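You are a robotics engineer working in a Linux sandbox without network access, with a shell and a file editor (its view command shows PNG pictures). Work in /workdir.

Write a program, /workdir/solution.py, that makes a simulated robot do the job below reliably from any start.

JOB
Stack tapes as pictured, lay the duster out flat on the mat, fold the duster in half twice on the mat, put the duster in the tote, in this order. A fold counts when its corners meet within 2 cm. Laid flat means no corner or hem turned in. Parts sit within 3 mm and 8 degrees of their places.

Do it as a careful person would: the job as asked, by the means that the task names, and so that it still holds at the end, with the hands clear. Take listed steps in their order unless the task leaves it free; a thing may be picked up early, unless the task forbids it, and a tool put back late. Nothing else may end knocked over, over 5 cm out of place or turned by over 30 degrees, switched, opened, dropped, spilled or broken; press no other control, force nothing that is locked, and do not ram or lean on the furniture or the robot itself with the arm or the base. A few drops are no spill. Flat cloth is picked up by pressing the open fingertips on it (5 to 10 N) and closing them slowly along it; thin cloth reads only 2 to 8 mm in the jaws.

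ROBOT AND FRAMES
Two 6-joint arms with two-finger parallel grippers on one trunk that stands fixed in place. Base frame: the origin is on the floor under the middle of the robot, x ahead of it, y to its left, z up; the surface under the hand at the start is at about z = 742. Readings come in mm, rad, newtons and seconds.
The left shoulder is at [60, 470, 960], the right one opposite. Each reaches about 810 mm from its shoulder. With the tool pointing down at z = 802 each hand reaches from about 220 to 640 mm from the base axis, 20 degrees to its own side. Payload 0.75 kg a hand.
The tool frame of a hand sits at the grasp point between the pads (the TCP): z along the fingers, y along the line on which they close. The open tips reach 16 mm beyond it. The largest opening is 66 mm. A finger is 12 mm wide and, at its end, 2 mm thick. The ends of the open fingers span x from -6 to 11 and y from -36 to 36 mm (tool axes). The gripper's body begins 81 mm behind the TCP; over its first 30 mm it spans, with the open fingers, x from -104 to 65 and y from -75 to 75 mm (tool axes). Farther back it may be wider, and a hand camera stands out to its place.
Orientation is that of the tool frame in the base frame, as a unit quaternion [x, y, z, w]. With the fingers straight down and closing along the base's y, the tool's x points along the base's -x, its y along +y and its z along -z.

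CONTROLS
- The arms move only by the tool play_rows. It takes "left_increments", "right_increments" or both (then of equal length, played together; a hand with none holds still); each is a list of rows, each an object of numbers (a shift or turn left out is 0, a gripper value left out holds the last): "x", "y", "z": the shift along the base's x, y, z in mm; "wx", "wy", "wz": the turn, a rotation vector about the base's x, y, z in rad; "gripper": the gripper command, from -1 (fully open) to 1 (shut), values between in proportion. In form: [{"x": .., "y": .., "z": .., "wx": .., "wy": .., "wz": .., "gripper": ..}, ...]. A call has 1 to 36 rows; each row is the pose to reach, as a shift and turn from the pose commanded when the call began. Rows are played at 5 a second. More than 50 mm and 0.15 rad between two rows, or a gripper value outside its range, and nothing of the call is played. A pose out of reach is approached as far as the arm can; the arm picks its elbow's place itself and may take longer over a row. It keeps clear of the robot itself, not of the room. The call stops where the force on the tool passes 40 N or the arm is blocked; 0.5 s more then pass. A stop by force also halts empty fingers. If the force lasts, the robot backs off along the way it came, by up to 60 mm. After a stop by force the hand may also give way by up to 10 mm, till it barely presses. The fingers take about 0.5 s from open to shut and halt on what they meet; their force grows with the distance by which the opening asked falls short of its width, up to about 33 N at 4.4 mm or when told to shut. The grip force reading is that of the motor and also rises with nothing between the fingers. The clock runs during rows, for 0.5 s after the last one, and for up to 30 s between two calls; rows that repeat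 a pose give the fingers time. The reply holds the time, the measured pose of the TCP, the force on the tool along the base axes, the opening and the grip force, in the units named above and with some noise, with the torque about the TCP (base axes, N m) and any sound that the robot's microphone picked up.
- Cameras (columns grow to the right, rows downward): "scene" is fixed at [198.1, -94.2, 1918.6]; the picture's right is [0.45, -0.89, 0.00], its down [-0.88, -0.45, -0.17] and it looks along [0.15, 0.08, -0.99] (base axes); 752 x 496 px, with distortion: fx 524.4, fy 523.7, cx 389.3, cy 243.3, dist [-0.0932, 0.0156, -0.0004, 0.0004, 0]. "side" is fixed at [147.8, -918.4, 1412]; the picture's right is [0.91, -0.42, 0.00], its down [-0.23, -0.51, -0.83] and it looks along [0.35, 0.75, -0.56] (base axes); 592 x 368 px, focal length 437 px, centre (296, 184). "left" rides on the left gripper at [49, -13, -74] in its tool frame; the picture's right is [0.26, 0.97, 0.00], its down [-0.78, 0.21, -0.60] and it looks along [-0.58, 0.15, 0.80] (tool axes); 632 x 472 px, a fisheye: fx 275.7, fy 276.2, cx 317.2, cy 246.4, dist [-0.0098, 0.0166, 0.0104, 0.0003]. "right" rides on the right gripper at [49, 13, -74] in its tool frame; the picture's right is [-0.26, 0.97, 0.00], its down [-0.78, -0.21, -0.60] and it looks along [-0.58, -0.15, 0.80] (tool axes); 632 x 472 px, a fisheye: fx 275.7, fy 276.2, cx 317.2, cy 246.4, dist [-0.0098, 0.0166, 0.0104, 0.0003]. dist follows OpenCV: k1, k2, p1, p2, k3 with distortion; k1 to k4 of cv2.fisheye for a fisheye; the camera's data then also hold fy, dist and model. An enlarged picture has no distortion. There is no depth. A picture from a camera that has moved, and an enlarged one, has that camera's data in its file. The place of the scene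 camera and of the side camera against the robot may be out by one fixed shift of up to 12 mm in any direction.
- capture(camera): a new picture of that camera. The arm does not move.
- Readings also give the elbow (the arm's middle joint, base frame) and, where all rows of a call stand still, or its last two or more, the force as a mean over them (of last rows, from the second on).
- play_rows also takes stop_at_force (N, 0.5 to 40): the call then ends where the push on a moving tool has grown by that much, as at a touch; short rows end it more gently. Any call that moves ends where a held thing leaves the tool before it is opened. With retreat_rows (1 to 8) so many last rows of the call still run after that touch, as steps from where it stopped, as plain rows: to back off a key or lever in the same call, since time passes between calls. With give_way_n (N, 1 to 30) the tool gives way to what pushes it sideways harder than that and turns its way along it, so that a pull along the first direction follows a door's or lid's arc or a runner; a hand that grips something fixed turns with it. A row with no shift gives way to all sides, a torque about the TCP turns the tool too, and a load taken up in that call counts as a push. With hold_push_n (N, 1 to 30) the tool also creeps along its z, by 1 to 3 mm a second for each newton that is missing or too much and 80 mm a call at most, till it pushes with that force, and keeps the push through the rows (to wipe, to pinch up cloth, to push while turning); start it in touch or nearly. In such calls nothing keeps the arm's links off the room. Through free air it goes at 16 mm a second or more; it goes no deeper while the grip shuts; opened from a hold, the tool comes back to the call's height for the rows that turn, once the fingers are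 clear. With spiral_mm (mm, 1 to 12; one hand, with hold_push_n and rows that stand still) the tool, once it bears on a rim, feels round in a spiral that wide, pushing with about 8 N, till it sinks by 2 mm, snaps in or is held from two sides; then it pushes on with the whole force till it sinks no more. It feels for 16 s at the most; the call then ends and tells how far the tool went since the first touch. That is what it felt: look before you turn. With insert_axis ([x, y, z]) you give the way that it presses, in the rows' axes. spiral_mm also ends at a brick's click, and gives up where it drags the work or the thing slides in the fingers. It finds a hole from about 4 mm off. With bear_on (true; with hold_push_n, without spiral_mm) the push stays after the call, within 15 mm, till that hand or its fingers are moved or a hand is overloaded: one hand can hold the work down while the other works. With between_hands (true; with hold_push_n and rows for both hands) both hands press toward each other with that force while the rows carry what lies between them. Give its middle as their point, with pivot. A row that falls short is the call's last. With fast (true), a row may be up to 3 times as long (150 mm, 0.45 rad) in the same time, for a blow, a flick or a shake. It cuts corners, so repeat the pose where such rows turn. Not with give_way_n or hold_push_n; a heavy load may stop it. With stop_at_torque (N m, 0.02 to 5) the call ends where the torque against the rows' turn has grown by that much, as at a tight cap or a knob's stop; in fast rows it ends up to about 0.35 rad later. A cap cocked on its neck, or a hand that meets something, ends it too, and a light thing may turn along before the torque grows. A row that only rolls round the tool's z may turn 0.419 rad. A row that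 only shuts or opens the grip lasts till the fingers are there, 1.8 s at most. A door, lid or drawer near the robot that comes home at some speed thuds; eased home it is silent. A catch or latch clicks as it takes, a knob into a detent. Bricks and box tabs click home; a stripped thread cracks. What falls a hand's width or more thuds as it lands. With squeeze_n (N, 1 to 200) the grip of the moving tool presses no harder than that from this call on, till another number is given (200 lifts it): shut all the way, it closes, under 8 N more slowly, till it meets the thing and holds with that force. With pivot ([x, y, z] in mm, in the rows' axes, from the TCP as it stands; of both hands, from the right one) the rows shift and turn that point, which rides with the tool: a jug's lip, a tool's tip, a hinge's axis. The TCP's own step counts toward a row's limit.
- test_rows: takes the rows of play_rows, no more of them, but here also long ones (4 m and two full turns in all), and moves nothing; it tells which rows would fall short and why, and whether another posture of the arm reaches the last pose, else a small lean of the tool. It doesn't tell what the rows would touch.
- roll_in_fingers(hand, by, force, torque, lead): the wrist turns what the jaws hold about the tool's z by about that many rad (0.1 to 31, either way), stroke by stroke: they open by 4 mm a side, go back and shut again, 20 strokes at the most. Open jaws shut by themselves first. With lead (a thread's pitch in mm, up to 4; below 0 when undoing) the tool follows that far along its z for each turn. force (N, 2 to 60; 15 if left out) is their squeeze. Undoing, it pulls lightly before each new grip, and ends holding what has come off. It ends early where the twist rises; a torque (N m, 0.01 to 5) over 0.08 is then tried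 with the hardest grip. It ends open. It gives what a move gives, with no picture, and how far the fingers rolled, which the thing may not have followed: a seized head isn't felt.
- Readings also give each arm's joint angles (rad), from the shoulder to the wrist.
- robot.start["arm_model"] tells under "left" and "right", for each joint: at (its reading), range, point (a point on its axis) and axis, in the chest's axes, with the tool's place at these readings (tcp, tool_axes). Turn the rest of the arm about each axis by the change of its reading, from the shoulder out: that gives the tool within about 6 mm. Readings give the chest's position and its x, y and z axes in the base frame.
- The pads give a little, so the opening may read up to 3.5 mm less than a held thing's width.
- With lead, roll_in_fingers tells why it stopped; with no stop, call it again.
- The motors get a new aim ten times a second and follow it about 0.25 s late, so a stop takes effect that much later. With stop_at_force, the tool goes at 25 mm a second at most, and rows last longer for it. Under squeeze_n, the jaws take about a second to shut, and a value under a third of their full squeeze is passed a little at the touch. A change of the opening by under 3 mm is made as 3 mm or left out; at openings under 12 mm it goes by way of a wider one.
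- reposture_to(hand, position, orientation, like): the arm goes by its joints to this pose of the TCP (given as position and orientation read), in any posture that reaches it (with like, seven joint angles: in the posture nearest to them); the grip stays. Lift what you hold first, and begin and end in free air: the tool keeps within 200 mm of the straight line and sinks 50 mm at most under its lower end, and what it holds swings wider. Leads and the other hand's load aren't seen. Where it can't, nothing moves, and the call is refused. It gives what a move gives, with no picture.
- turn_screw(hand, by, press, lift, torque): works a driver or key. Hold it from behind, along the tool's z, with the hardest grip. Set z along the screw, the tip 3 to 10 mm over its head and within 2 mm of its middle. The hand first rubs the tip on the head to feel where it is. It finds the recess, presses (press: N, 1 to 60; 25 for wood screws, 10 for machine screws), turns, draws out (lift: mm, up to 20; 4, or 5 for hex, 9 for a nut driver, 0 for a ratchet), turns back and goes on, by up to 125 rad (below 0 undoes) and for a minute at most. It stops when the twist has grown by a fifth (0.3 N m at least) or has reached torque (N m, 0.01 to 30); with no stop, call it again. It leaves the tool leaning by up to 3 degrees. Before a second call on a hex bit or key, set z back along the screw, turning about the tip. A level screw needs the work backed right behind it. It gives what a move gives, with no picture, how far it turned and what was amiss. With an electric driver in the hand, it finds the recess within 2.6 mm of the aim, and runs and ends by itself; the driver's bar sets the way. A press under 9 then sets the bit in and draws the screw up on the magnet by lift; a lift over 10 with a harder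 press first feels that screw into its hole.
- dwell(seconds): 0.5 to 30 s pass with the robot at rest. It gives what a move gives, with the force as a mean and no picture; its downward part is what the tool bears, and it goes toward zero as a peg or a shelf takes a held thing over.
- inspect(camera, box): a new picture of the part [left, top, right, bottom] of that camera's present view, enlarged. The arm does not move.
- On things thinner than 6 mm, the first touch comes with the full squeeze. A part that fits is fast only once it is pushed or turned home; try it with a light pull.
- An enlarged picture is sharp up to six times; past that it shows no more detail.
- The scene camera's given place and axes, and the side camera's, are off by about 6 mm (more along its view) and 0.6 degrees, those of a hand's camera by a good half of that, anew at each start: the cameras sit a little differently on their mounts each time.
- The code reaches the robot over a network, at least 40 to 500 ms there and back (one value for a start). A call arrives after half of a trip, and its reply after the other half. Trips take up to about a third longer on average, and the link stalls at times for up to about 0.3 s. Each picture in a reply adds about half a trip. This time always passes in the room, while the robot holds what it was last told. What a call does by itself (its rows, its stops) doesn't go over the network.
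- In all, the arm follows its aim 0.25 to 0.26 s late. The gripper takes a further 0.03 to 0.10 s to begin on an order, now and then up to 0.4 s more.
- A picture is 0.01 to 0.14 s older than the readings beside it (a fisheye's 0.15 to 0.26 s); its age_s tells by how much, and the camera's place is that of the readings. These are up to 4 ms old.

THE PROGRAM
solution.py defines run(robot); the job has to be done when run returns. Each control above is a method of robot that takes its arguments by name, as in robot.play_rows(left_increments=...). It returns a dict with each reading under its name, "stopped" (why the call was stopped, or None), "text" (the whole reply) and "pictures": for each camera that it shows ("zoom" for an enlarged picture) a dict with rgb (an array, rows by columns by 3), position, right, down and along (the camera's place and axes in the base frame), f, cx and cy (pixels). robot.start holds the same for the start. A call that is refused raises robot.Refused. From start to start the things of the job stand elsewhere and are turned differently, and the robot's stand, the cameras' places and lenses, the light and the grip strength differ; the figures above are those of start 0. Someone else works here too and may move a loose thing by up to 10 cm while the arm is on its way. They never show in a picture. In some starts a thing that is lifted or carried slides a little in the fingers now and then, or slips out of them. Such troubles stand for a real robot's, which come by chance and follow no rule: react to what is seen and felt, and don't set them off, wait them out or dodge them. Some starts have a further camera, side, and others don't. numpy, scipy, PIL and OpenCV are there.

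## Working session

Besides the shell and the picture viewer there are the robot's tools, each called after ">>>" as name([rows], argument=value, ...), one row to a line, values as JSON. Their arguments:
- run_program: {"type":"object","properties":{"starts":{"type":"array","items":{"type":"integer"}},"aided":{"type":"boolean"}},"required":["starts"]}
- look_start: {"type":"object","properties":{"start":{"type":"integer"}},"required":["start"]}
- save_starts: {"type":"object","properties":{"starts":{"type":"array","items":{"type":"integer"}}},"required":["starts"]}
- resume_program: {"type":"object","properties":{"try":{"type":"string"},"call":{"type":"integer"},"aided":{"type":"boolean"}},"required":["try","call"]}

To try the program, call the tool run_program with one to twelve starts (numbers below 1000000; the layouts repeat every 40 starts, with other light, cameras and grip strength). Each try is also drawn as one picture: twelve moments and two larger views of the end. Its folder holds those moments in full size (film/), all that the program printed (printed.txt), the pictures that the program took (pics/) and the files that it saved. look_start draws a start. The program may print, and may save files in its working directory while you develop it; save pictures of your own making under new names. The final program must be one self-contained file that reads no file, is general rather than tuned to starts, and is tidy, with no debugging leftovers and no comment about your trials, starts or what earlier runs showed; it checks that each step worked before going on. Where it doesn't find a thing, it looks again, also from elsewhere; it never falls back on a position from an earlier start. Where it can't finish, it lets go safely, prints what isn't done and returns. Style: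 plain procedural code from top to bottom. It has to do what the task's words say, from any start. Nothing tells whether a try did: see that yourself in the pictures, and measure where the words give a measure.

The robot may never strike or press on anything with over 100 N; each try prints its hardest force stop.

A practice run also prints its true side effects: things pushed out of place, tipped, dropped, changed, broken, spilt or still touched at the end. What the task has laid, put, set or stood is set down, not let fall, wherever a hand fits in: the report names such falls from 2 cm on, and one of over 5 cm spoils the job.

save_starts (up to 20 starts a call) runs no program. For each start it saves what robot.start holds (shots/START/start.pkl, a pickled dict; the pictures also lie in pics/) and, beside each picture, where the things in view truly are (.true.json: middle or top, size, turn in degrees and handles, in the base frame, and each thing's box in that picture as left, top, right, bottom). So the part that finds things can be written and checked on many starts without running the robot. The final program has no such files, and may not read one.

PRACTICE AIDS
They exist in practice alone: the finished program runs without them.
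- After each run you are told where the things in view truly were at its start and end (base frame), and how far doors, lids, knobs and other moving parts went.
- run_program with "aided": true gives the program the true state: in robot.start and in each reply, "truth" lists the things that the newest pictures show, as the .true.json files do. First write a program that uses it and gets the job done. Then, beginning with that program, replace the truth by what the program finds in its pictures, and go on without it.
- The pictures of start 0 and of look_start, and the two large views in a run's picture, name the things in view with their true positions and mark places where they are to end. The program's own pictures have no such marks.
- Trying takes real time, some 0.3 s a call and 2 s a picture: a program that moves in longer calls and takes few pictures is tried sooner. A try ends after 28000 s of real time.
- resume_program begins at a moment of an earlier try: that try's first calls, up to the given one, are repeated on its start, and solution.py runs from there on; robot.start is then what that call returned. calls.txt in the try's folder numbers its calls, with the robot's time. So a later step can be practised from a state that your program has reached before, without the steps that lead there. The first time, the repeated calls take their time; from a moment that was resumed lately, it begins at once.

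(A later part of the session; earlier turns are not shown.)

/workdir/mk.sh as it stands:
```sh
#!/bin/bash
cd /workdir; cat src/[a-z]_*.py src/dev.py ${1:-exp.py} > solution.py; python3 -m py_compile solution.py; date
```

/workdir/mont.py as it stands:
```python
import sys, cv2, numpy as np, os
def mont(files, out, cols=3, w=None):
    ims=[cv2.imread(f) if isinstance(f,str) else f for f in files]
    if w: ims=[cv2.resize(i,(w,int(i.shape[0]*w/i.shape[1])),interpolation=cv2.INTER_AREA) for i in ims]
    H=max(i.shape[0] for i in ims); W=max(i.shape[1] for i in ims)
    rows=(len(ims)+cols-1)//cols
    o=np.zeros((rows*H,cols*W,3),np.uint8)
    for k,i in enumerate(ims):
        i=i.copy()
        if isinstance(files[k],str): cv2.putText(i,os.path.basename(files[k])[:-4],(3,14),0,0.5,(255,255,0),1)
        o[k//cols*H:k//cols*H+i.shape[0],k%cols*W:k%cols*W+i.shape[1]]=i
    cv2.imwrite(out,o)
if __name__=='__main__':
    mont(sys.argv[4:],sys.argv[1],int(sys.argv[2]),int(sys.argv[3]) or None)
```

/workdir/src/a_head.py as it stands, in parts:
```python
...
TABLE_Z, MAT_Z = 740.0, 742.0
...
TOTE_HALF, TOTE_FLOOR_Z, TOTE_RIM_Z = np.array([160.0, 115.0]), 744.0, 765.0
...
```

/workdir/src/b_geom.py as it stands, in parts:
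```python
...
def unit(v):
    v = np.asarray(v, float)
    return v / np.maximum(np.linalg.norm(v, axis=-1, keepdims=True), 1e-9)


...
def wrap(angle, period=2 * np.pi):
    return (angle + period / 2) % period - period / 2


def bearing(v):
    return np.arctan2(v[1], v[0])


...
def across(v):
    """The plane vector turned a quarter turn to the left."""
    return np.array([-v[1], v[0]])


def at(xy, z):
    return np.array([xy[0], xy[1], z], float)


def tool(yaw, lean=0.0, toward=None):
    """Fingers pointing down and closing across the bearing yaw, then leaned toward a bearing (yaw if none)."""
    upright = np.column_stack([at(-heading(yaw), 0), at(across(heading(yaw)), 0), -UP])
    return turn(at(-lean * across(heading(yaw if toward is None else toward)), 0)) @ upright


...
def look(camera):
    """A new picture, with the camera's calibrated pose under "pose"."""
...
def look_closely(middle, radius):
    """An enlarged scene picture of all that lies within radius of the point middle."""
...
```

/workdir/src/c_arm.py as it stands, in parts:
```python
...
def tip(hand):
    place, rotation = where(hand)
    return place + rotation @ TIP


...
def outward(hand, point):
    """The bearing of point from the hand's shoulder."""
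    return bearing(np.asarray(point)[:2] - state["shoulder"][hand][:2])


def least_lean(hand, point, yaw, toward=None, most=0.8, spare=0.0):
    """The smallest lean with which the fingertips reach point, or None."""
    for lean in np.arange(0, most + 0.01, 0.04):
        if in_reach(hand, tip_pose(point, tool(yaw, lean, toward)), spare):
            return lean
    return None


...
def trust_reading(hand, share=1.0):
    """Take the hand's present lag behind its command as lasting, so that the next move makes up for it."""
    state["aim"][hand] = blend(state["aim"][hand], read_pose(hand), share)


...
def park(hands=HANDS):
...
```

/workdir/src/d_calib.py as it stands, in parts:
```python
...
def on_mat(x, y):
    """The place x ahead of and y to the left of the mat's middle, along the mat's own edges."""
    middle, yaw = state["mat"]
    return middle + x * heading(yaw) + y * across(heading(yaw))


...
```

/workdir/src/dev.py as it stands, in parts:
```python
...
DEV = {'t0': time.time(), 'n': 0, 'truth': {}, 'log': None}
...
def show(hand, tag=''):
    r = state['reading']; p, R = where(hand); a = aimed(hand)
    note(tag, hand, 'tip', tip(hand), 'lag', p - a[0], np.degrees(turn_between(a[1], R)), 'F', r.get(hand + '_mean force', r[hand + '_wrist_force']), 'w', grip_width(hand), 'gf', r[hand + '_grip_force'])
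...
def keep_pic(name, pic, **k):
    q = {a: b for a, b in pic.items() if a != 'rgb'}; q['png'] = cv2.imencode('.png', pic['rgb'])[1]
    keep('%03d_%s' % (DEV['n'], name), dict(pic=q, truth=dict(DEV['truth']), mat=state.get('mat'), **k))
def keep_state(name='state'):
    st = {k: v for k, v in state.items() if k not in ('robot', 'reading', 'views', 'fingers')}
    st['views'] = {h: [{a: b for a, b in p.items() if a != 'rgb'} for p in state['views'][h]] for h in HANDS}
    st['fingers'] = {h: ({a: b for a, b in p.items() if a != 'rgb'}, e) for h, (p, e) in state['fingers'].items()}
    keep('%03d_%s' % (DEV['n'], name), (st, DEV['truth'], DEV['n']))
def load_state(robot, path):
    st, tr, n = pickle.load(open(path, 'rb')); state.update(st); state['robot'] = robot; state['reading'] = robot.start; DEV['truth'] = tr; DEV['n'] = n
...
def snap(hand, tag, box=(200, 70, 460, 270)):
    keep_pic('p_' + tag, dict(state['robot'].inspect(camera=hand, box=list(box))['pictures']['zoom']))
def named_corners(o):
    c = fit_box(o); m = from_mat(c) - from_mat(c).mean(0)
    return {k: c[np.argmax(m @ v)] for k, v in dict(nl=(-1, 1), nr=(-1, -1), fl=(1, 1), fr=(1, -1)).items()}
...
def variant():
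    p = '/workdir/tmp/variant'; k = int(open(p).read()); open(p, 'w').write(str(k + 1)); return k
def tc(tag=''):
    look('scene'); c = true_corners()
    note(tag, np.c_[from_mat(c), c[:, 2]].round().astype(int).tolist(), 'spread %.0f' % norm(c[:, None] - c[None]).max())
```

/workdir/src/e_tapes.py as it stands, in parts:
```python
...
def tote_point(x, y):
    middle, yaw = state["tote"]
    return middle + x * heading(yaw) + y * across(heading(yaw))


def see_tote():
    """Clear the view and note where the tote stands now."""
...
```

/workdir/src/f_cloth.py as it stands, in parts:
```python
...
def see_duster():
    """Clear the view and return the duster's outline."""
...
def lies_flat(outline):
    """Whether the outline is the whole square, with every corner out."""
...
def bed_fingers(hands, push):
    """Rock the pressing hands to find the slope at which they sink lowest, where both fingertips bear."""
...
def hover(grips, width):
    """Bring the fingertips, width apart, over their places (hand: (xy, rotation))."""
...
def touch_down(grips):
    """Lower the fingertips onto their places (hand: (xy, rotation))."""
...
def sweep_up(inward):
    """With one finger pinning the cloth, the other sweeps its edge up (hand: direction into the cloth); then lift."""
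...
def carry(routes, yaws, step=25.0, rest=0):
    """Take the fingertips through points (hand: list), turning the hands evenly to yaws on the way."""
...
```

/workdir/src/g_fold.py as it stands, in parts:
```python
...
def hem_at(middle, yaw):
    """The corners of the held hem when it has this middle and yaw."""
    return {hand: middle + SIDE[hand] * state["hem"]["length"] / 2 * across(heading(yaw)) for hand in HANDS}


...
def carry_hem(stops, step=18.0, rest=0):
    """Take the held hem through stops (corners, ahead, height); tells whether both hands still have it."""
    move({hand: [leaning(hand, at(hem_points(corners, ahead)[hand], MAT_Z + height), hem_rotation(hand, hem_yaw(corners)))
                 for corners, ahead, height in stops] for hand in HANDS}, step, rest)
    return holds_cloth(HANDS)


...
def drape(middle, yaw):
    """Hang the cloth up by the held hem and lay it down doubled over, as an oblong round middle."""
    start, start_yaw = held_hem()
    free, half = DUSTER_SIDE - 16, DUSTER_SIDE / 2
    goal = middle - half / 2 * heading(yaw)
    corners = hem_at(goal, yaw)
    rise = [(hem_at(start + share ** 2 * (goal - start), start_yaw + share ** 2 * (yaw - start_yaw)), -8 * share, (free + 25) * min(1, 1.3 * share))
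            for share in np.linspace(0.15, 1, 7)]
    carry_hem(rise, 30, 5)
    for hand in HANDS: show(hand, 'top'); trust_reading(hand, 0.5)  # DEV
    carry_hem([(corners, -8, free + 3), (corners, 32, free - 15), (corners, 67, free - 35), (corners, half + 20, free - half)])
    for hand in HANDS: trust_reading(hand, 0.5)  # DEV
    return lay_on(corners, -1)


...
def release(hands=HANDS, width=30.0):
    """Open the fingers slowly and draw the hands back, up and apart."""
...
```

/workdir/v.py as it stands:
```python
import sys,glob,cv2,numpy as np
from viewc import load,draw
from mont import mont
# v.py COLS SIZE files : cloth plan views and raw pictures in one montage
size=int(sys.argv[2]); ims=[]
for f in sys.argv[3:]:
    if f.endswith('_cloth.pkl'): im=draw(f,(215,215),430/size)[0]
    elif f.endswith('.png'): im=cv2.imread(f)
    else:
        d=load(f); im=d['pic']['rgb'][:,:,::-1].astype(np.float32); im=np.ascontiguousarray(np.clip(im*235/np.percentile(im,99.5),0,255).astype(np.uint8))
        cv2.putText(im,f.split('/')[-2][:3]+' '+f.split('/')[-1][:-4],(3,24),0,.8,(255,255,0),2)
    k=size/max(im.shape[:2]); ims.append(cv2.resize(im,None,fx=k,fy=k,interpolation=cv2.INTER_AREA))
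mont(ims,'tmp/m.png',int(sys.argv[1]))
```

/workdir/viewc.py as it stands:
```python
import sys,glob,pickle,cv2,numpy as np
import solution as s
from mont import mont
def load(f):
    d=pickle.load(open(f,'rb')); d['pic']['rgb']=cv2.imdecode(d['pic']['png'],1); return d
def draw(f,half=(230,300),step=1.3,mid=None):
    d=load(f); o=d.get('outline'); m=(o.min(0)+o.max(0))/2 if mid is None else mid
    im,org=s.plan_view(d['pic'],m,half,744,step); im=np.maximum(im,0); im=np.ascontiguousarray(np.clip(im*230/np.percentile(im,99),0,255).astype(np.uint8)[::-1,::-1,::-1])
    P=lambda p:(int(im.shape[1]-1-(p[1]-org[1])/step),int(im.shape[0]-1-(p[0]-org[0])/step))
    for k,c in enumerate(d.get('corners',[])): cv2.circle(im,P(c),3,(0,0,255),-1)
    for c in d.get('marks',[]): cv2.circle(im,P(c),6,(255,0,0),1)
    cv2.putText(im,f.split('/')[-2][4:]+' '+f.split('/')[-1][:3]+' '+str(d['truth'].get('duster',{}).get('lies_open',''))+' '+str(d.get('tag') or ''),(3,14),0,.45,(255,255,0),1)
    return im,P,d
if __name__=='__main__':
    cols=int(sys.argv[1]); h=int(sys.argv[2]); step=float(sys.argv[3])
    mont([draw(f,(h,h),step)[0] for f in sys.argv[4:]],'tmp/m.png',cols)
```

```bash
cd /workdir; cut -c1-150 runs/039_start0/notes.txt
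```

```text
[249 407s 3r] left 0.0 0 0 232 w 1 (row 1: the arm would meet the robot's body; short by 10.0 mm and 0.0 rad; n
[249 407s 3r] left 0.0 0 40 224 w 1 (row 1: the arm would meet the robot's body; short by 6.0 mm and 0.0 rad; no
[249 407s 3r] left 0.0 0 90 204 
[249 407s 4r] left 0.0 0.15 0 277 w 1 (row 1: the arm would meet the robot's body; short by 5.0 mm and 0.0 rad; no
[249 407s 5r] left 0.0 0.15 40 237 w 1 (row 1: the arm would meet the robot's body; short by 4.0 mm and 0.0 rad; no
[249 407s 5r] left 0.0 0.15 90 204 
[249 407s 6r] left 0.35 0 0 261 w 1 (row 1: the arm would meet the robot's body; short by 5.0 mm and 0.017 rad; 
[249 407s 6r] left 0.35 0 40 228 w 1 (row 1: the arm would meet the robot's body; short by 4.0 mm and 0.0 rad; no
[249 407s 7r] left 0.35 0 90 204 
[249 407s 7r] left 0.35 0.15 0 277 w 1 (row 1: the arm would meet the robot's body; short by 5.0 mm and 0.017 rad; 
[249 407s 8r] left 0.35 0.15 40 237 w 1 (row 1: the arm would meet the robot's body; short by 6.0 mm and 0.017 rad; 
[249 407s 8r] left 0.35 0.15 90 204 
[249 407s 9r] left 0.55 0 0 261 w 1 (row 1: the arm would meet the robot's body; short by 7.0 mm and 0.017 rad; 
[249 407s 9r] left 0.55 0 40 228 w 1 (row 1: the arm would meet the robot's body; short by 5.0 mm and 0.017 rad; 
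[249 407s 10r] left 0.55 0 90 204 
[249 407s 10r] left 0.55 0.15 0 277 w 1 (row 1: the arm would meet the robot's body; short by 4.0 mm and 0.017 rad; 
[249 407s 11r] left 0.55 0.15 40 237 w 1 (row 1: the arm would meet the robot's body; short by 6.0 mm and 0.017 rad; 
[249 407s 11r] left 0.55 0.15 90 204 
[249 407s 12r] left 0.7 0 0 273 w 1 (row 1: the arm would meet the robot's body; short by 6.0 mm and 0.017 rad; 
[249 407s 12r] left 0.7 0 40 232 w 1 (row 1: the arm would meet the robot's body; short by 4.0 mm and 0.017 rad; 
[249 407s 13r] left 0.7 0 90 204 
[249 407s 13r] left 0.7 0.15 0 285 w 1 (row 1: the arm would meet the robot's body; short by 6.0 mm and 0.017 rad; 
[249 407s 14r] left 0.7 0.15 40 253 w 1 (row 1: the arm would meet the robot's body; short by 5.0 mm and 0.017 rad; 
[249 407s 14r] left 0.7 0.15 90 253 w 1 (row 1: the arm can't take that pose from this posture; short by 4.0 mm and 
[251 426s 19r] right 0.0 0 0 220 ow 1 (row 1: the arm would meet the robot's body; short by 7.0 mm and 0.0 rad; n
[251 426s 20r] right 0.0 0 40 216 ow 1 (row 1: the arm would meet the robot's body; short by 4.0 mm and 0.0 rad; n
[251 426s 20r] right 0.0 0 90 204 
[251 426s 21r] right 0.0 0.15 0 261 ow 1 (row 1: the arm would meet the robot's body; short by 7.0 mm and 0.0 rad; n
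[251 426s 21r] right 0.0 0.15 40 224 ow 1 (row 1: the arm would meet the robot's body; short by 4.0 mm and 0.0 rad; n
[251 426s 22r] right 0.0 0.15 90 204 
[251 426s 23r] right 0.35 0 0 249 ow 1 (row 1: the arm would meet the robot's body; short by 7.0 mm and 0.017 rad;
[251 426s 23r] right 0.35 0 40 220 ow 1 (row 1: the arm would meet the robot's body; short by 5.0 mm and 0.017 rad;
[251 426s 24r] right 0.35 0 90 204 
[251 426s 24r] right 0.35 0.15 0 265 ow 1 (row 1: the arm would meet the robot's body; short by 4.0 mm and 0.017 rad;
[251 426s 25r] right 0.35 0.15 40 228 ow 1 (row 1: the arm would meet the robot's body; short by 4.0 mm and 0.017 rad;
[251 426s 26r] right 0.35 0.15 90 204 
[251 426s 26r] right 0.55 0 0 245 ow 1 (row 1: the arm would meet the robot's body; short by 6.0 mm and 0.017 rad;
[251 426s 27r] right 0.55 0 40 220 ow 1 (row 1: the arm would meet the robot's body; short by 6.0 mm and 0.017 rad;
[251 426s 27r] right 0.55 0 90 204 
[251 426s 28r] right 0.55 0.15 0 257 ow 1 (row 1: the arm would meet the robot's body; short by 10.0 mm and 0.035 rad
[251 426s 28r] right 0.55 0.15 40 224 ow 1 (row 1: the arm would meet the robot's body; short by 6.0 mm and 0.017 rad;
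[251 426s 29r] right 0.55 0.15 90 204 
[251 426s 29r] right 0.7 0 0 245 ow 1 (row 1: the arm would meet the robot's body; short by 8.0 mm and 0.035 rad;
[251 426s 30r] right 0.7 0 40 216 ow 1 (row 1: the arm would meet the robot's body; short by 4.0 mm and 0.017 rad;
[251 426s 30r] right 0.7 0 90 204 
[251 426s 31r] right 0.7 0.15 0 261 ow 1 (row 1: joint 6 at its end (1 is at the shoulder); short by 4.0 mm and 0.01
[251 426s 31r] right 0.7 0.15 40 249 ow 1 (row 1: the arm would meet the robot's body; short by 4.0 mm and 0.017 rad;
[251 426s 32r] right 0.7 0.15 90 204 
```

```bash
cd /workdir; python3 - <<'EOF'
p='src/g_fold.py'; s=open(p).read()
s=s.replace('''    rise = [(hem_at(start + share ** 2 * (goal - start), start_yaw + share ** 2 * (yaw - start_yaw)), -8 * share, (free + 25) * min(1, 1.3 * share))
''','''    rise = [(hem_at(start + share ** 2 * (goal - start), start_yaw + share ** 2 * (yaw - start_yaw)), -DEV.get('run', 100) * share ** 2, (free + 18) * min(1, 1.3 * share))
''')
s=s.replace('''    carry_hem([(corners, -8, free + 3), (corners, 32, free - 15), (corners, 67, free - 35), (corners, half + 20, free - half)])
''','''    carry_hem([(corners, -DEV.get('run', 100) + 12, free + 6), (corners, 50, free - 28), (corners, 85, free - 45), (corners, half + 10, free - half)], DEV.get('speed', 18))
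''')
open(p,'w').write(s)
EOF
cat > exp.py <<'EOF'
@guarded
def run(robot):
    load_state(robot, '/workdir/runs/038_start0/265_held.pkl')
    k = variant(); DEV.update([dict(run=100, speed=18), dict(run=100, speed=35)][k])
    drape(on_mat(8, 58), np.radians(88))
    o = see_duster(); lies_flat(o)
EOF
./mk.sh; echo 0 > tmp/variant
```

```text
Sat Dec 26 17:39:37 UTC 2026
```

>>> resume_program(try="038_start0", call=265, aided=true)

```text
start 0: the program ran to its end; ended at 458 s after 16 calls; force stops 0; side effects: none; picture: runs/040_start0/film.png
truly, at the start (base frame, mm): black tape roll middle [372.0, 129.0, 749.0], turned 34.0 degrees; red tape roll middle [277.0, 145.0, 749.0], turned 92.0 degrees; green tape roll middle [330.0, 399.0, 749.0], turned 91.0 degrees; yellow tape roll middle [356.0, 279.0, 749.0], turned -162.0 degrees; duster middle [538.0, 201.0, 758.0], its own corners [[592.0, 240.0, 741.0], [631.0, 174.0, 754.0], [463.0, 193.0, 741.0], [465.0, 296.0, 741.0]], 26% lying open; mat top [418.0, -118.0, 742.0], turned -90.0 degrees; tote top [463.0, -453.0, 744.0], turned -90.0 degrees
truly, at the end (base frame, mm): black tape roll middle [303.0, -454.0, 753.0], turned -43.0 degrees; red tape roll middle [302.0, -454.0, 772.0], turned 24.0 degrees; green tape roll middle [303.0, -453.0, 791.0], turned -19.0 degrees; yellow tape roll middle [303.0, -452.0, 810.0], turned 106.0 degrees; duster middle [437.0, -78.0, 745.0], its own corners [[593.0, -134.0, 752.0], [590.0, -131.0, 743.0], [288.0, -155.0, 743.0], [288.0, -166.0, 743.0]], 49% lying open; mat top [418.0, -118.0, 742.0], turned -90.0 degrees; tote top [463.0, -453.0, 744.0], turned -90.0 degrees; tote middle [418.0, -453.0, 782.0], turned -90.0 degrees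; wire hank middle [295.0, -931.0, 753.0], turned 90.0 degrees
```

>>> resume_program(try="038_start0", call=265, aided=true)

```text
start 0: the program ran to its end; ended at 456 s after 16 calls; force stops 0; side effects: none; picture: runs/041_start0/film.png
truly, at the start (base frame, mm): black tape roll middle [372.0, 129.0, 749.0], turned 34.0 degrees; red tape roll middle [277.0, 145.0, 749.0], turned 92.0 degrees; green tape roll middle [330.0, 399.0, 749.0], turned 91.0 degrees; yellow tape roll middle [356.0, 279.0, 749.0], turned -162.0 degrees; duster middle [538.0, 201.0, 758.0], its own corners [[592.0, 240.0, 741.0], [631.0, 174.0, 754.0], [463.0, 193.0, 741.0], [465.0, 296.0, 741.0]], 26% lying open; mat top [418.0, -118.0, 742.0], turned -90.0 degrees; tote top [463.0, -453.0, 744.0], turned -90.0 degrees
truly, at the end (base frame, mm): black tape roll middle [303.0, -454.0, 753.0], turned -43.0 degrees; red tape roll middle [302.0, -454.0, 772.0], turned 24.0 degrees; green tape roll middle [303.0, -453.0, 791.0], turned -19.0 degrees; yellow tape roll middle [303.0, -452.0, 810.0], turned 106.0 degrees; duster middle [439.0, -79.0, 745.0], its own corners [[596.0, -127.0, 750.0], [595.0, -116.0, 743.0], [291.0, -161.0, 743.0], [292.0, -172.0, 743.0]], 49% lying open; mat top [418.0, -118.0, 742.0], turned -90.0 degrees; tote top [463.0, -453.0, 744.0], turned -90.0 degrees; tote middle [418.0, -453.0, 782.0], turned -90.0 degrees; wire hank middle [295.0, -931.0, 753.0], turned 90.0 degrees
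```

```bash
cd /workdir; cut -c1-200 runs/04[01]_start0/notes.txt; python3 v.py 5 320 runs/040_start0/*_{p_*,cloth}.pkl runs/041_start0/*_{p_*,cloth}.pkl
```

```text
[266 431s 31r] top left tip [ 281.3 -245.7 1065.1] lag [ 1.9 -7.8  5.7] [ 2.3 -0.7  1.5] F [-3.38, 13.39, -2.66] w 1.8 gf 33.4
[266 431s 31r] top right tip [ 568.7 -243.3 1061.1] lag [2.1 4.7 1.4] [0.6 2.4 0.5] F [-11.26, -4.66, -4.9] w 2.2 gf 33.2
[269 438s 44r] corner left [-21.4 -19.2]
[270 438s 45r] corner right [  7.1 -17.6]
[273 443s 52r] low [ 1.2  1.1 -0.3] left tip [ 298.7 -139.8  756.7] lag [-1.1  1.1 -0.3] [0.1 0.2 0.1] F [-0.4, 3.7, 2.6] w 1.8 gf 33.0
[274 443s 53r] low [-0.2  2.6 -3.4] right tip [ 584.9 -125.4  753.6] lag [-2.6 -0.3 -3.4] [-0.2  0.2  0. ] F [-11.1, -6.8, 1.5] w 2.2 gf 32.7
[281 458s 65r] cloth open 0.49 0.49 [[175, -16, 752], [172, -13, 743], [-130, -37, 743], [-130, -48, 743]]
[281 458s 65r] flat? open 0.486 sides [318.2 162.3 315.4 144.4] gaps [4.5 5.3 0.1 1.7] stray 5.6 at [[-143.0, 109.0], [-133.0, -53.0], [180.0, -16.0], [175.0, 129.0]]
[266 431s 14r] top left tip [ 281.3 -245.7 1065.1] lag [ 1.9 -7.8  5.7] [ 2.3 -0.7  1.5] F [-3.38, 13.39, -2.66] w 1.8 gf 33.4
[266 431s 14r] top right tip [ 568.7 -243.3 1061.1] lag [2.1 4.7 1.4] [0.6 2.4 0.5] F [-11.26, -4.66, -4.9] w 2.2 gf 33.2
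[269 436s 26r] corner left [-27.3 -22.7]
[270 436s 27r] corner right [ 11.4 -20.5]
[273 441s 36r] low [ 2.7  2.1 -1. ] left tip [ 300.3 -144.1  756. ] lag [-2.2  2.3 -1. ] [ 0.7  0.3 -0.3] F [-3.8, 12.2, 3.8] w 1.8 gf 33.0
[274 441s 37r] low [ 0.8  1.6 -0.9] right tip [ 588.2 -120.6  756.1] lag [-1.6  0.7 -0.8] [-0.4  0.4  0.2] F [2.5, 2.1, 2.1] w 2.2 gf 32.7
[281 456s 49r] cloth open 0.48 0.49 [[178, -9, 750], [177, 2, 743], [-127, -43, 743], [-126, -54, 743]]
[281 456s 49r] flat? open 0.484 sides [317.2 161.  316.7 143.6] gaps [4.2 3.8 1.2 0.9] stray 5.0 at [[-143.0, 104.0], [-129.0, -57.0], [185.0, -12.0], [173.0, 131.0]]
```

View /workdir/tmp/m.png

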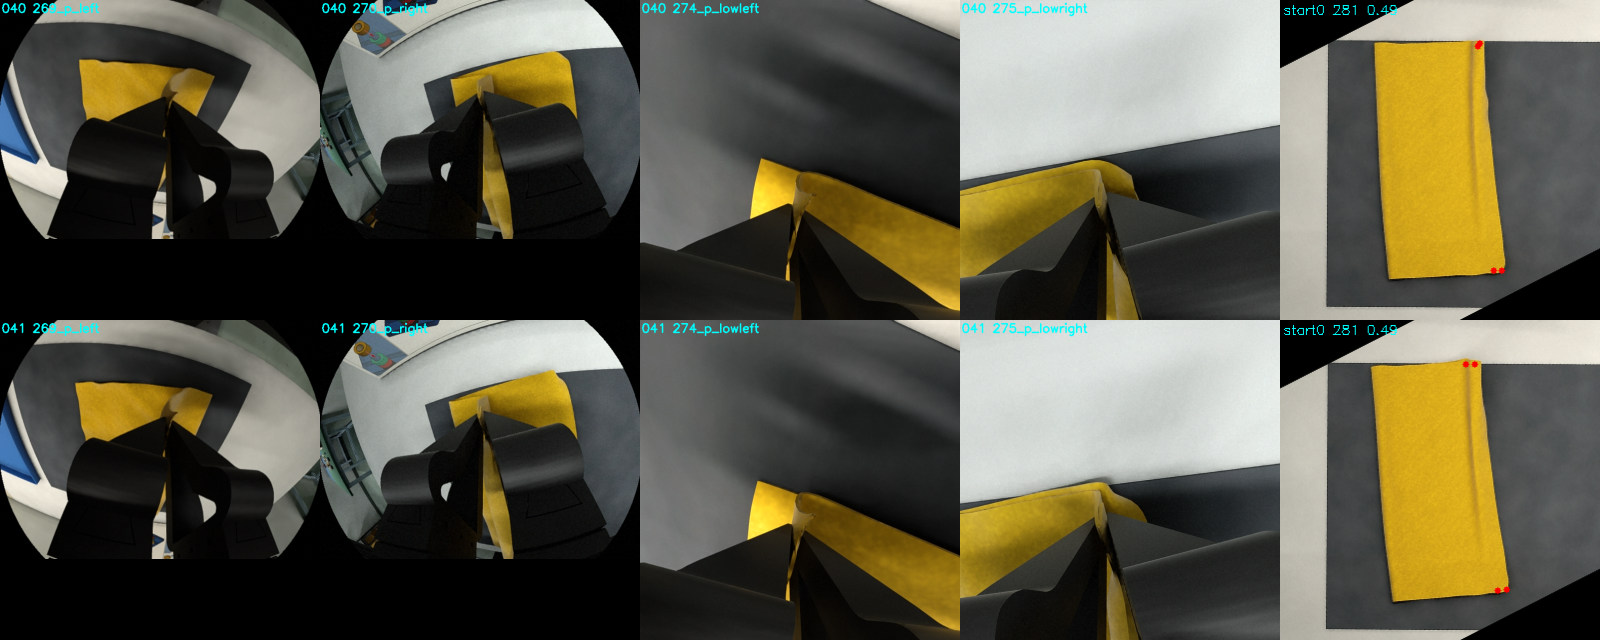

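```bash
cd /workdir; cat > exp.py <<'EOF'
@guarded
def run(robot):
    load_state(robot, '/workdir/runs/030_start0/312_state.pkl')
    k = variant()
    see_tote(); c = named_corners(see_duster()); tc('start')
    h = 'right'; b = (230, 110, 430, 260)
    a, z = (c['nl'], c['nr']) if k == 0 else (c['nr'], c['fr'])
    way = across(unit(z - a)); W = 40
    xy = (a + z) / 2 + 8 * way
    yaw = outward(h, xy) + wrap(bearing(way) + np.pi / 2 - outward(h, xy), np.pi)
    rot = tool(yaw, least_lean(h, at(xy, MAT_Z), yaw, spare=8))
    grips = {h: (xy, rot)}
    hover(grips, W); touch_down(grips); bed_fingers([h], 6)
    snap(h, 'bed', b); keep_state('bed')
    sweep_up({h: way}); snap(h, 'up', b); tc('up')
    keep_state('held')
    end_yaw = yaw + wrap(np.pi / 2 - bearing(way))
    goal = tote_point(45, 0)
    here = tip(h)
    if k == 0:
        carry({h: [at(xy + 20 * way, MAT_Z + 100), at(xy + 60 * way, MAT_Z + 160)]}, {h: yaw}, 20, 3); tc('hang'); keep_pic('p_hang', look(h))
        carry({h: [at((goal[0], xy[1] - 20), MAT_Z + 160)]}, {h: end_yaw}, 20, 3)
    carry({h: [at((goal[0], xy[1] - 70), MAT_Z + 110), at(goal + (0, 60), MAT_Z + 105)]}, {h: end_yaw}, 20, 1); tc('rim'); keep_pic('p_rim', look(h))
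    trust_reading(h, .7)
    carry({h: [at(goal + (0, y), TOTE_FLOOR_Z + z) for y, z in ((-6, 90), (-33, 60), (-51, 30))]}, {h: end_yaw}, 15, 1)
    trust_reading(h)
    carry({h: [at(goal + (0, -59), TOTE_FLOOR_Z + 12)]}, {h: end_yaw}, 10, 1); show(h, 'low'); tc('low'); snap(h, 'low', b)
    release([h])
    park(); tc('end'); keep_pic('p_end', look_closely(at(goal, MAT_Z), 150))
EOF
./mk.sh; echo 0 > tmp/variant
```

```text
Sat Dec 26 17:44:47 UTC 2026
```

>>> resume_program(try="030_start0", call=312, aided=true)

```text
start 0: the program ran to its end; ended at 556 s after 36 calls; force stops 0; side effects: none; picture: runs/042_start0/film.png
truly, at the start (base frame, mm): black tape roll middle [372.0, 129.0, 749.0], turned 34.0 degrees; red tape roll middle [277.0, 145.0, 749.0], turned 92.0 degrees; green tape roll middle [330.0, 399.0, 749.0], turned 91.0 degrees; yellow tape roll middle [356.0, 279.0, 749.0], turned -162.0 degrees; duster middle [538.0, 201.0, 758.0], its own corners [[592.0, 240.0, 741.0], [631.0, 174.0, 754.0], [463.0, 193.0, 741.0], [465.0, 296.0, 741.0]], 26% lying open; mat top [418.0, -118.0, 742.0], turned -90.0 degrees; tote top [463.0, -453.0, 744.0], turned -90.0 degrees
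truly, at the end (base frame, mm): black tape roll middle [303.0, -454.0, 753.0], turned -43.0 degrees; red tape roll middle [302.0, -454.0, 772.0], turned 24.0 degrees; green tape roll middle [303.0, -453.0, 791.0], turned -19.0 degrees; yellow tape roll middle [303.0, -452.0, 810.0], turned 106.0 degrees; duster middle [469.0, -412.0, 757.0], its own corners [[448.0, -290.0, 752.0], [422.0, -363.0, 749.0], [446.0, -386.0, 759.0], [473.0, -297.0, 749.0]], 25% lying open; mat top [418.0, -118.0, 742.0], turned -90.0 degrees; tote top [463.0, -453.0, 744.0], turned -90.0 degrees; tote middle [418.0, -453.0, 782.0], turned -90.0 degrees; wire hank middle [295.0, -931.0, 753.0], turned 90.0 degrees
```

>>> resume_program(try="030_start0", call=312, aided=true)

```text
start 0: the program ran to its end; ended at 547 s after 33 calls; force stops 0; side effects: none; picture: runs/043_start0/film.png
truly, at the start (base frame, mm): black tape roll middle [372.0, 129.0, 749.0], turned 34.0 degrees; red tape roll middle [277.0, 145.0, 749.0], turned 92.0 degrees; green tape roll middle [330.0, 399.0, 749.0], turned 91.0 degrees; yellow tape roll middle [356.0, 279.0, 749.0], turned -162.0 degrees; duster middle [538.0, 201.0, 758.0], its own corners [[592.0, 240.0, 741.0], [631.0, 174.0, 754.0], [463.0, 193.0, 741.0], [465.0, 296.0, 741.0]], 26% lying open; mat top [418.0, -118.0, 742.0], turned -90.0 degrees; tote top [463.0, -453.0, 744.0], turned -90.0 degrees
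truly, at the end (base frame, mm): black tape roll middle [303.0, -454.0, 753.0], turned -43.0 degrees; red tape roll middle [302.0, -454.0, 772.0], turned 24.0 degrees; green tape roll middle [303.0, -453.0, 791.0], turned -19.0 degrees; yellow tape roll middle [303.0, -452.0, 810.0], turned 106.0 degrees; duster middle [465.0, -446.0, 749.0], its own corners [[530.0, -368.0, 755.0], [530.0, -368.0, 750.0], [533.0, -382.0, 764.0], [549.0, -389.0, 746.0]], 26% lying open; mat top [418.0, -118.0, 742.0], turned -90.0 degrees; tote top [463.0, -453.0, 744.0], turned -90.0 degrees; tote middle [418.0, -453.0, 782.0], turned -90.0 degrees; wire hank middle [295.0, -931.0, 753.0], turned 90.0 degrees
```

```bash
cd /workdir; grep -hv '  got' runs/04[23]_start0/notes.txt | cut -c1-200; python3 v.py 6 300 runs/042_start0/*_p_*.pkl runs/043_start0/*_p_*.pkl
```

```text
[315 510s 444r] cloth open 0.26 0.26 [[22, 110, 752], [30, 99, 745], [19, 98, 762], [43, 90, 744]]
[316 510s 445r] start [[22, 110, 752], [30, 99, 745], [19, 98, 762], [43, 90, 744]] spread 31
[320 518s 449r] near [1.  0.5 5. ] right tip [314.2 -95.9 747. ] lag [1.  0.4 4. ] [ 0.2 -0.2 -0.6] F [-4.4, -6.0, 14.6] w 39.2 gf 0.1
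[323 522s 455r] bed {'right': ([3.7, -3.2, -3.4], 748.86, 746.37)}
[325 525s 459r] bed {'right': ([-0.1, -6.7, -3.7], 747.09, 746.88)}
[328 529s 468r] swept, pin moved 1.9 roll -12.3 right tip [327.3 -89.  746. ] lag [-4.5  5.6  0.1] [0.1 0.3 0.5] F [-2.0, 2.1, 10.7] w 12.2 gf 0.0
[330 531s 472r] lifted right tip [328.9 -98.  775.8] lag [0. 0. 0.] [0. 0. 0.] F [1.9, 3.0, -4.1] w 8.3 gf 18.0
[332 531s 474r] up [[22, 110, 753], [29, 98, 746], [11, 99, 762], [38, 91, 748]] spread 31
[334 534s 480r] hang [[-56, 99, 751], [-80, 90, 762], [-59, 99, 777], [-40, 85, 743]] spread 45
[338 542s 495r] rim [[9, -88, 755], [-13, -176, 744], [20, -169, 762], [30, -91, 749]] spread 95
[341 548s 504r] low right tip [ 460.9 -511.5  755.6] lag [-1.   0.8 -0.4] [-0.2  0.4  0.4] F [-0.5, 0.2, 2.9] w 7.9 gf 17.5
[342 548s 505r] low [[30, -172, 752], [4, -245, 749], [28, -269, 756], [55, -179, 750]] spread 97
[347 556s 512r] end [[30, -172, 752], [4, -245, 749], [28, -268, 759], [55, -179, 749]] spread 96
[315 510s 2r] cloth open 0.26 0.26 [[22, 110, 752], [30, 99, 745], [19, 98, 762], [43, 90, 744]]
[316 510s 3r] start [[22, 110, 752], [30, 99, 745], [19, 98, 762], [43, 90, 744]] spread 31
[320 518s 8r] near [-1.1 -0.5  5. ] right tip [ 387.5 -168.   747. ] lag [-1.  -0.4  4. ] [-0.1  0.4  0.5] F [-8.2, -6.6, 14.7] w 39.2 gf 0.1
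[323 522s 14r] bed {'right': ([3.9, -3.0, 4.0], 745.61, 748.14)}
[325 524s 18r] bed {'right': ([4.2, 0.9, 4.3], 745.74, 746.91)}
[329 529s 26r] swept, pin moved -0.5 roll 13.0 right tip [ 394.4 -152.1  745.9] lag [ 4.3 -6.3  0.2] [ 0.1 -0.1 -0.7] F [2.8, 0.5, 5.0] w 11.5 gf 4.1
[331 532s 31r] lifted right tip [ 385.2 -151.   776.3] lag [0. 0. 0.] [0. 0. 0.] F [3.1, 2.0, -5.0] w 7.9 gf 23.2
[333 532s 33r] up [[23, 108, 753], [30, 98, 745], [20, 97, 762], [43, 87, 744]] spread 31
[335 536s 40r] rim [[111, -176, 748], [114, -180, 746], [109, -180, 760], [129, -199, 750]] spread 29
[338 541s 49r] low right tip [ 461.5 -511.   758. ] lag [-0.7  1.2  2.1] [ 0.3 -0.5 -0. ] F [1.4, 0.4, 3.3] w 7.9 gf 23.6
[339 541s 50r] low [[112, -251, 755], [112, -250, 750], [114, -265, 764], [131, -272, 746]] spread 30
[344 547s 58r] end [[112, -250, 755], [112, -250, 750], [115, -264, 764], [131, -271, 746]] spread 30
```

View /workdir/tmp/m.png

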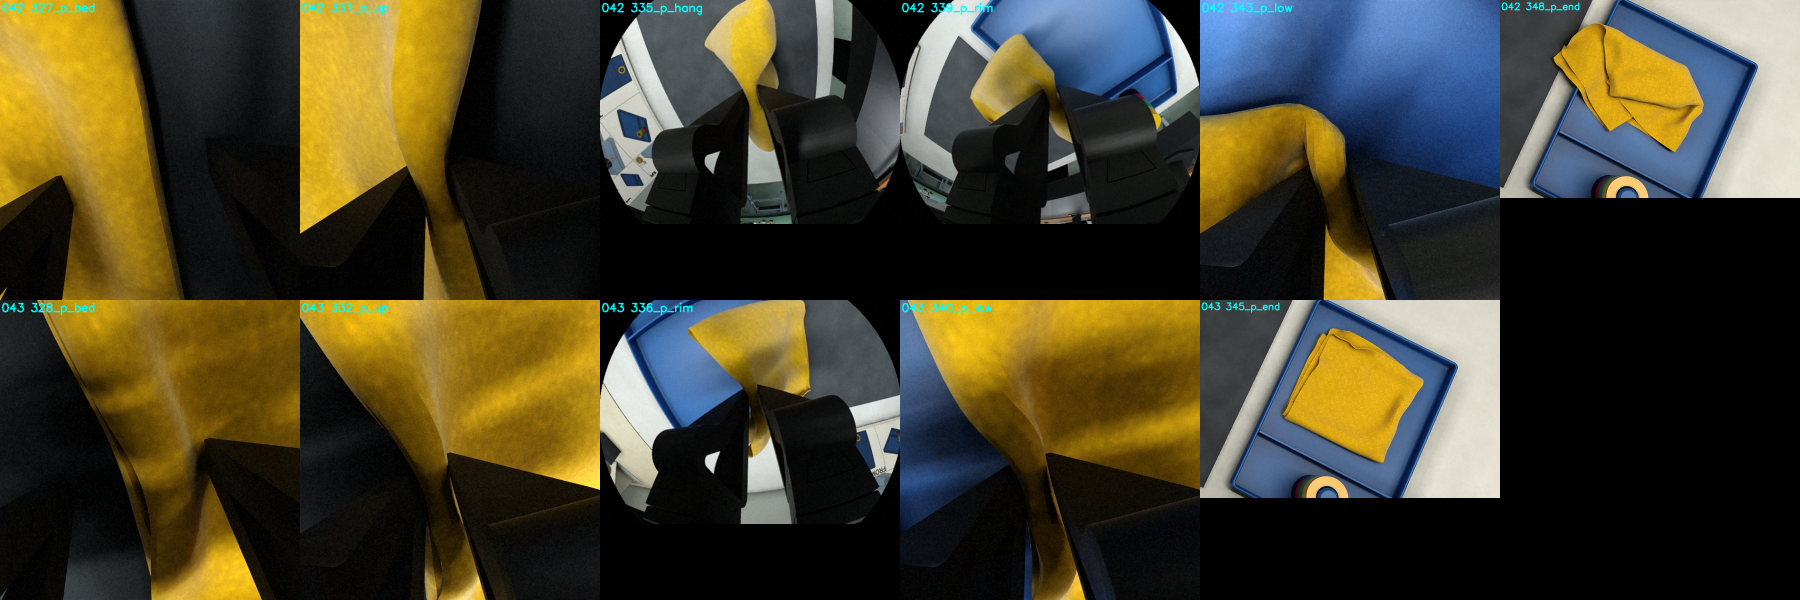

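```bash
cd /workdir; for r in 010_start0 010_start1 010_start7 010_start17 010_start3 010_start5 010_start10 010_start12; do echo $r $(ls runs/$r/*_cloth.pkl 2>/dev/null| wc -l) $(grep ACTION runs/$r/notes.txt | awk '{print $NF}' | tr '\n' ' '); done; python3 - <<'EOF'
import glob
from viewc import draw
from mont import mont
import numpy as np
ims=[]
for r in ('010_start0','010_start1','010_start7','010_start17'):
    fs=sorted(glob.glob('runs/%s/*_cloth.pkl'%r))[:7]
    row=[draw(f,(260,260),520/250)[0] for f in fs]
    ims+=row+[np.zeros_like(row[0])]*(7-len(row)) if row else []
mont(ims,'tmp/m.png',7)
EOF
awk '/^def pinch\(/,/^def stroke/' runs/022_start0/solution.py | head -50
```

```text
010_start0 9 hang slant hem hang hang hang slant hang slant
010_start1 9 hang hang hang slant hang slant hang slant hem
010_start7 9 hang slant hang slant hang slant hang slant hang
010_start17 0
010_start3 0
010_start5 0
010_start10 0
010_start12 0
def pinch(spots, width=54.0, push=8.0):
    """Pinch up the cloth at spots (hand: (xy, direction of the ridge)); tells whether every hand has it."""
    touch_down(spots, width)
    bed_fingers(spots, push)
    openings = np.r_[np.arange(width - 6, 11.9, -6), 0]
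    play({hand: [aimed(hand)] * len(openings) for hand in spots}, {hand: openings for hand in spots})
    for hand in spots: log_pinch(hand, spots[hand], where(hand)[1])  # DEV
    lift_off(spots)
    for hand in spots: show(hand, 'lifted')  # DEV
    return holds_cloth(spots)


def stroke(lines, push=3.0, width=24.0):
```

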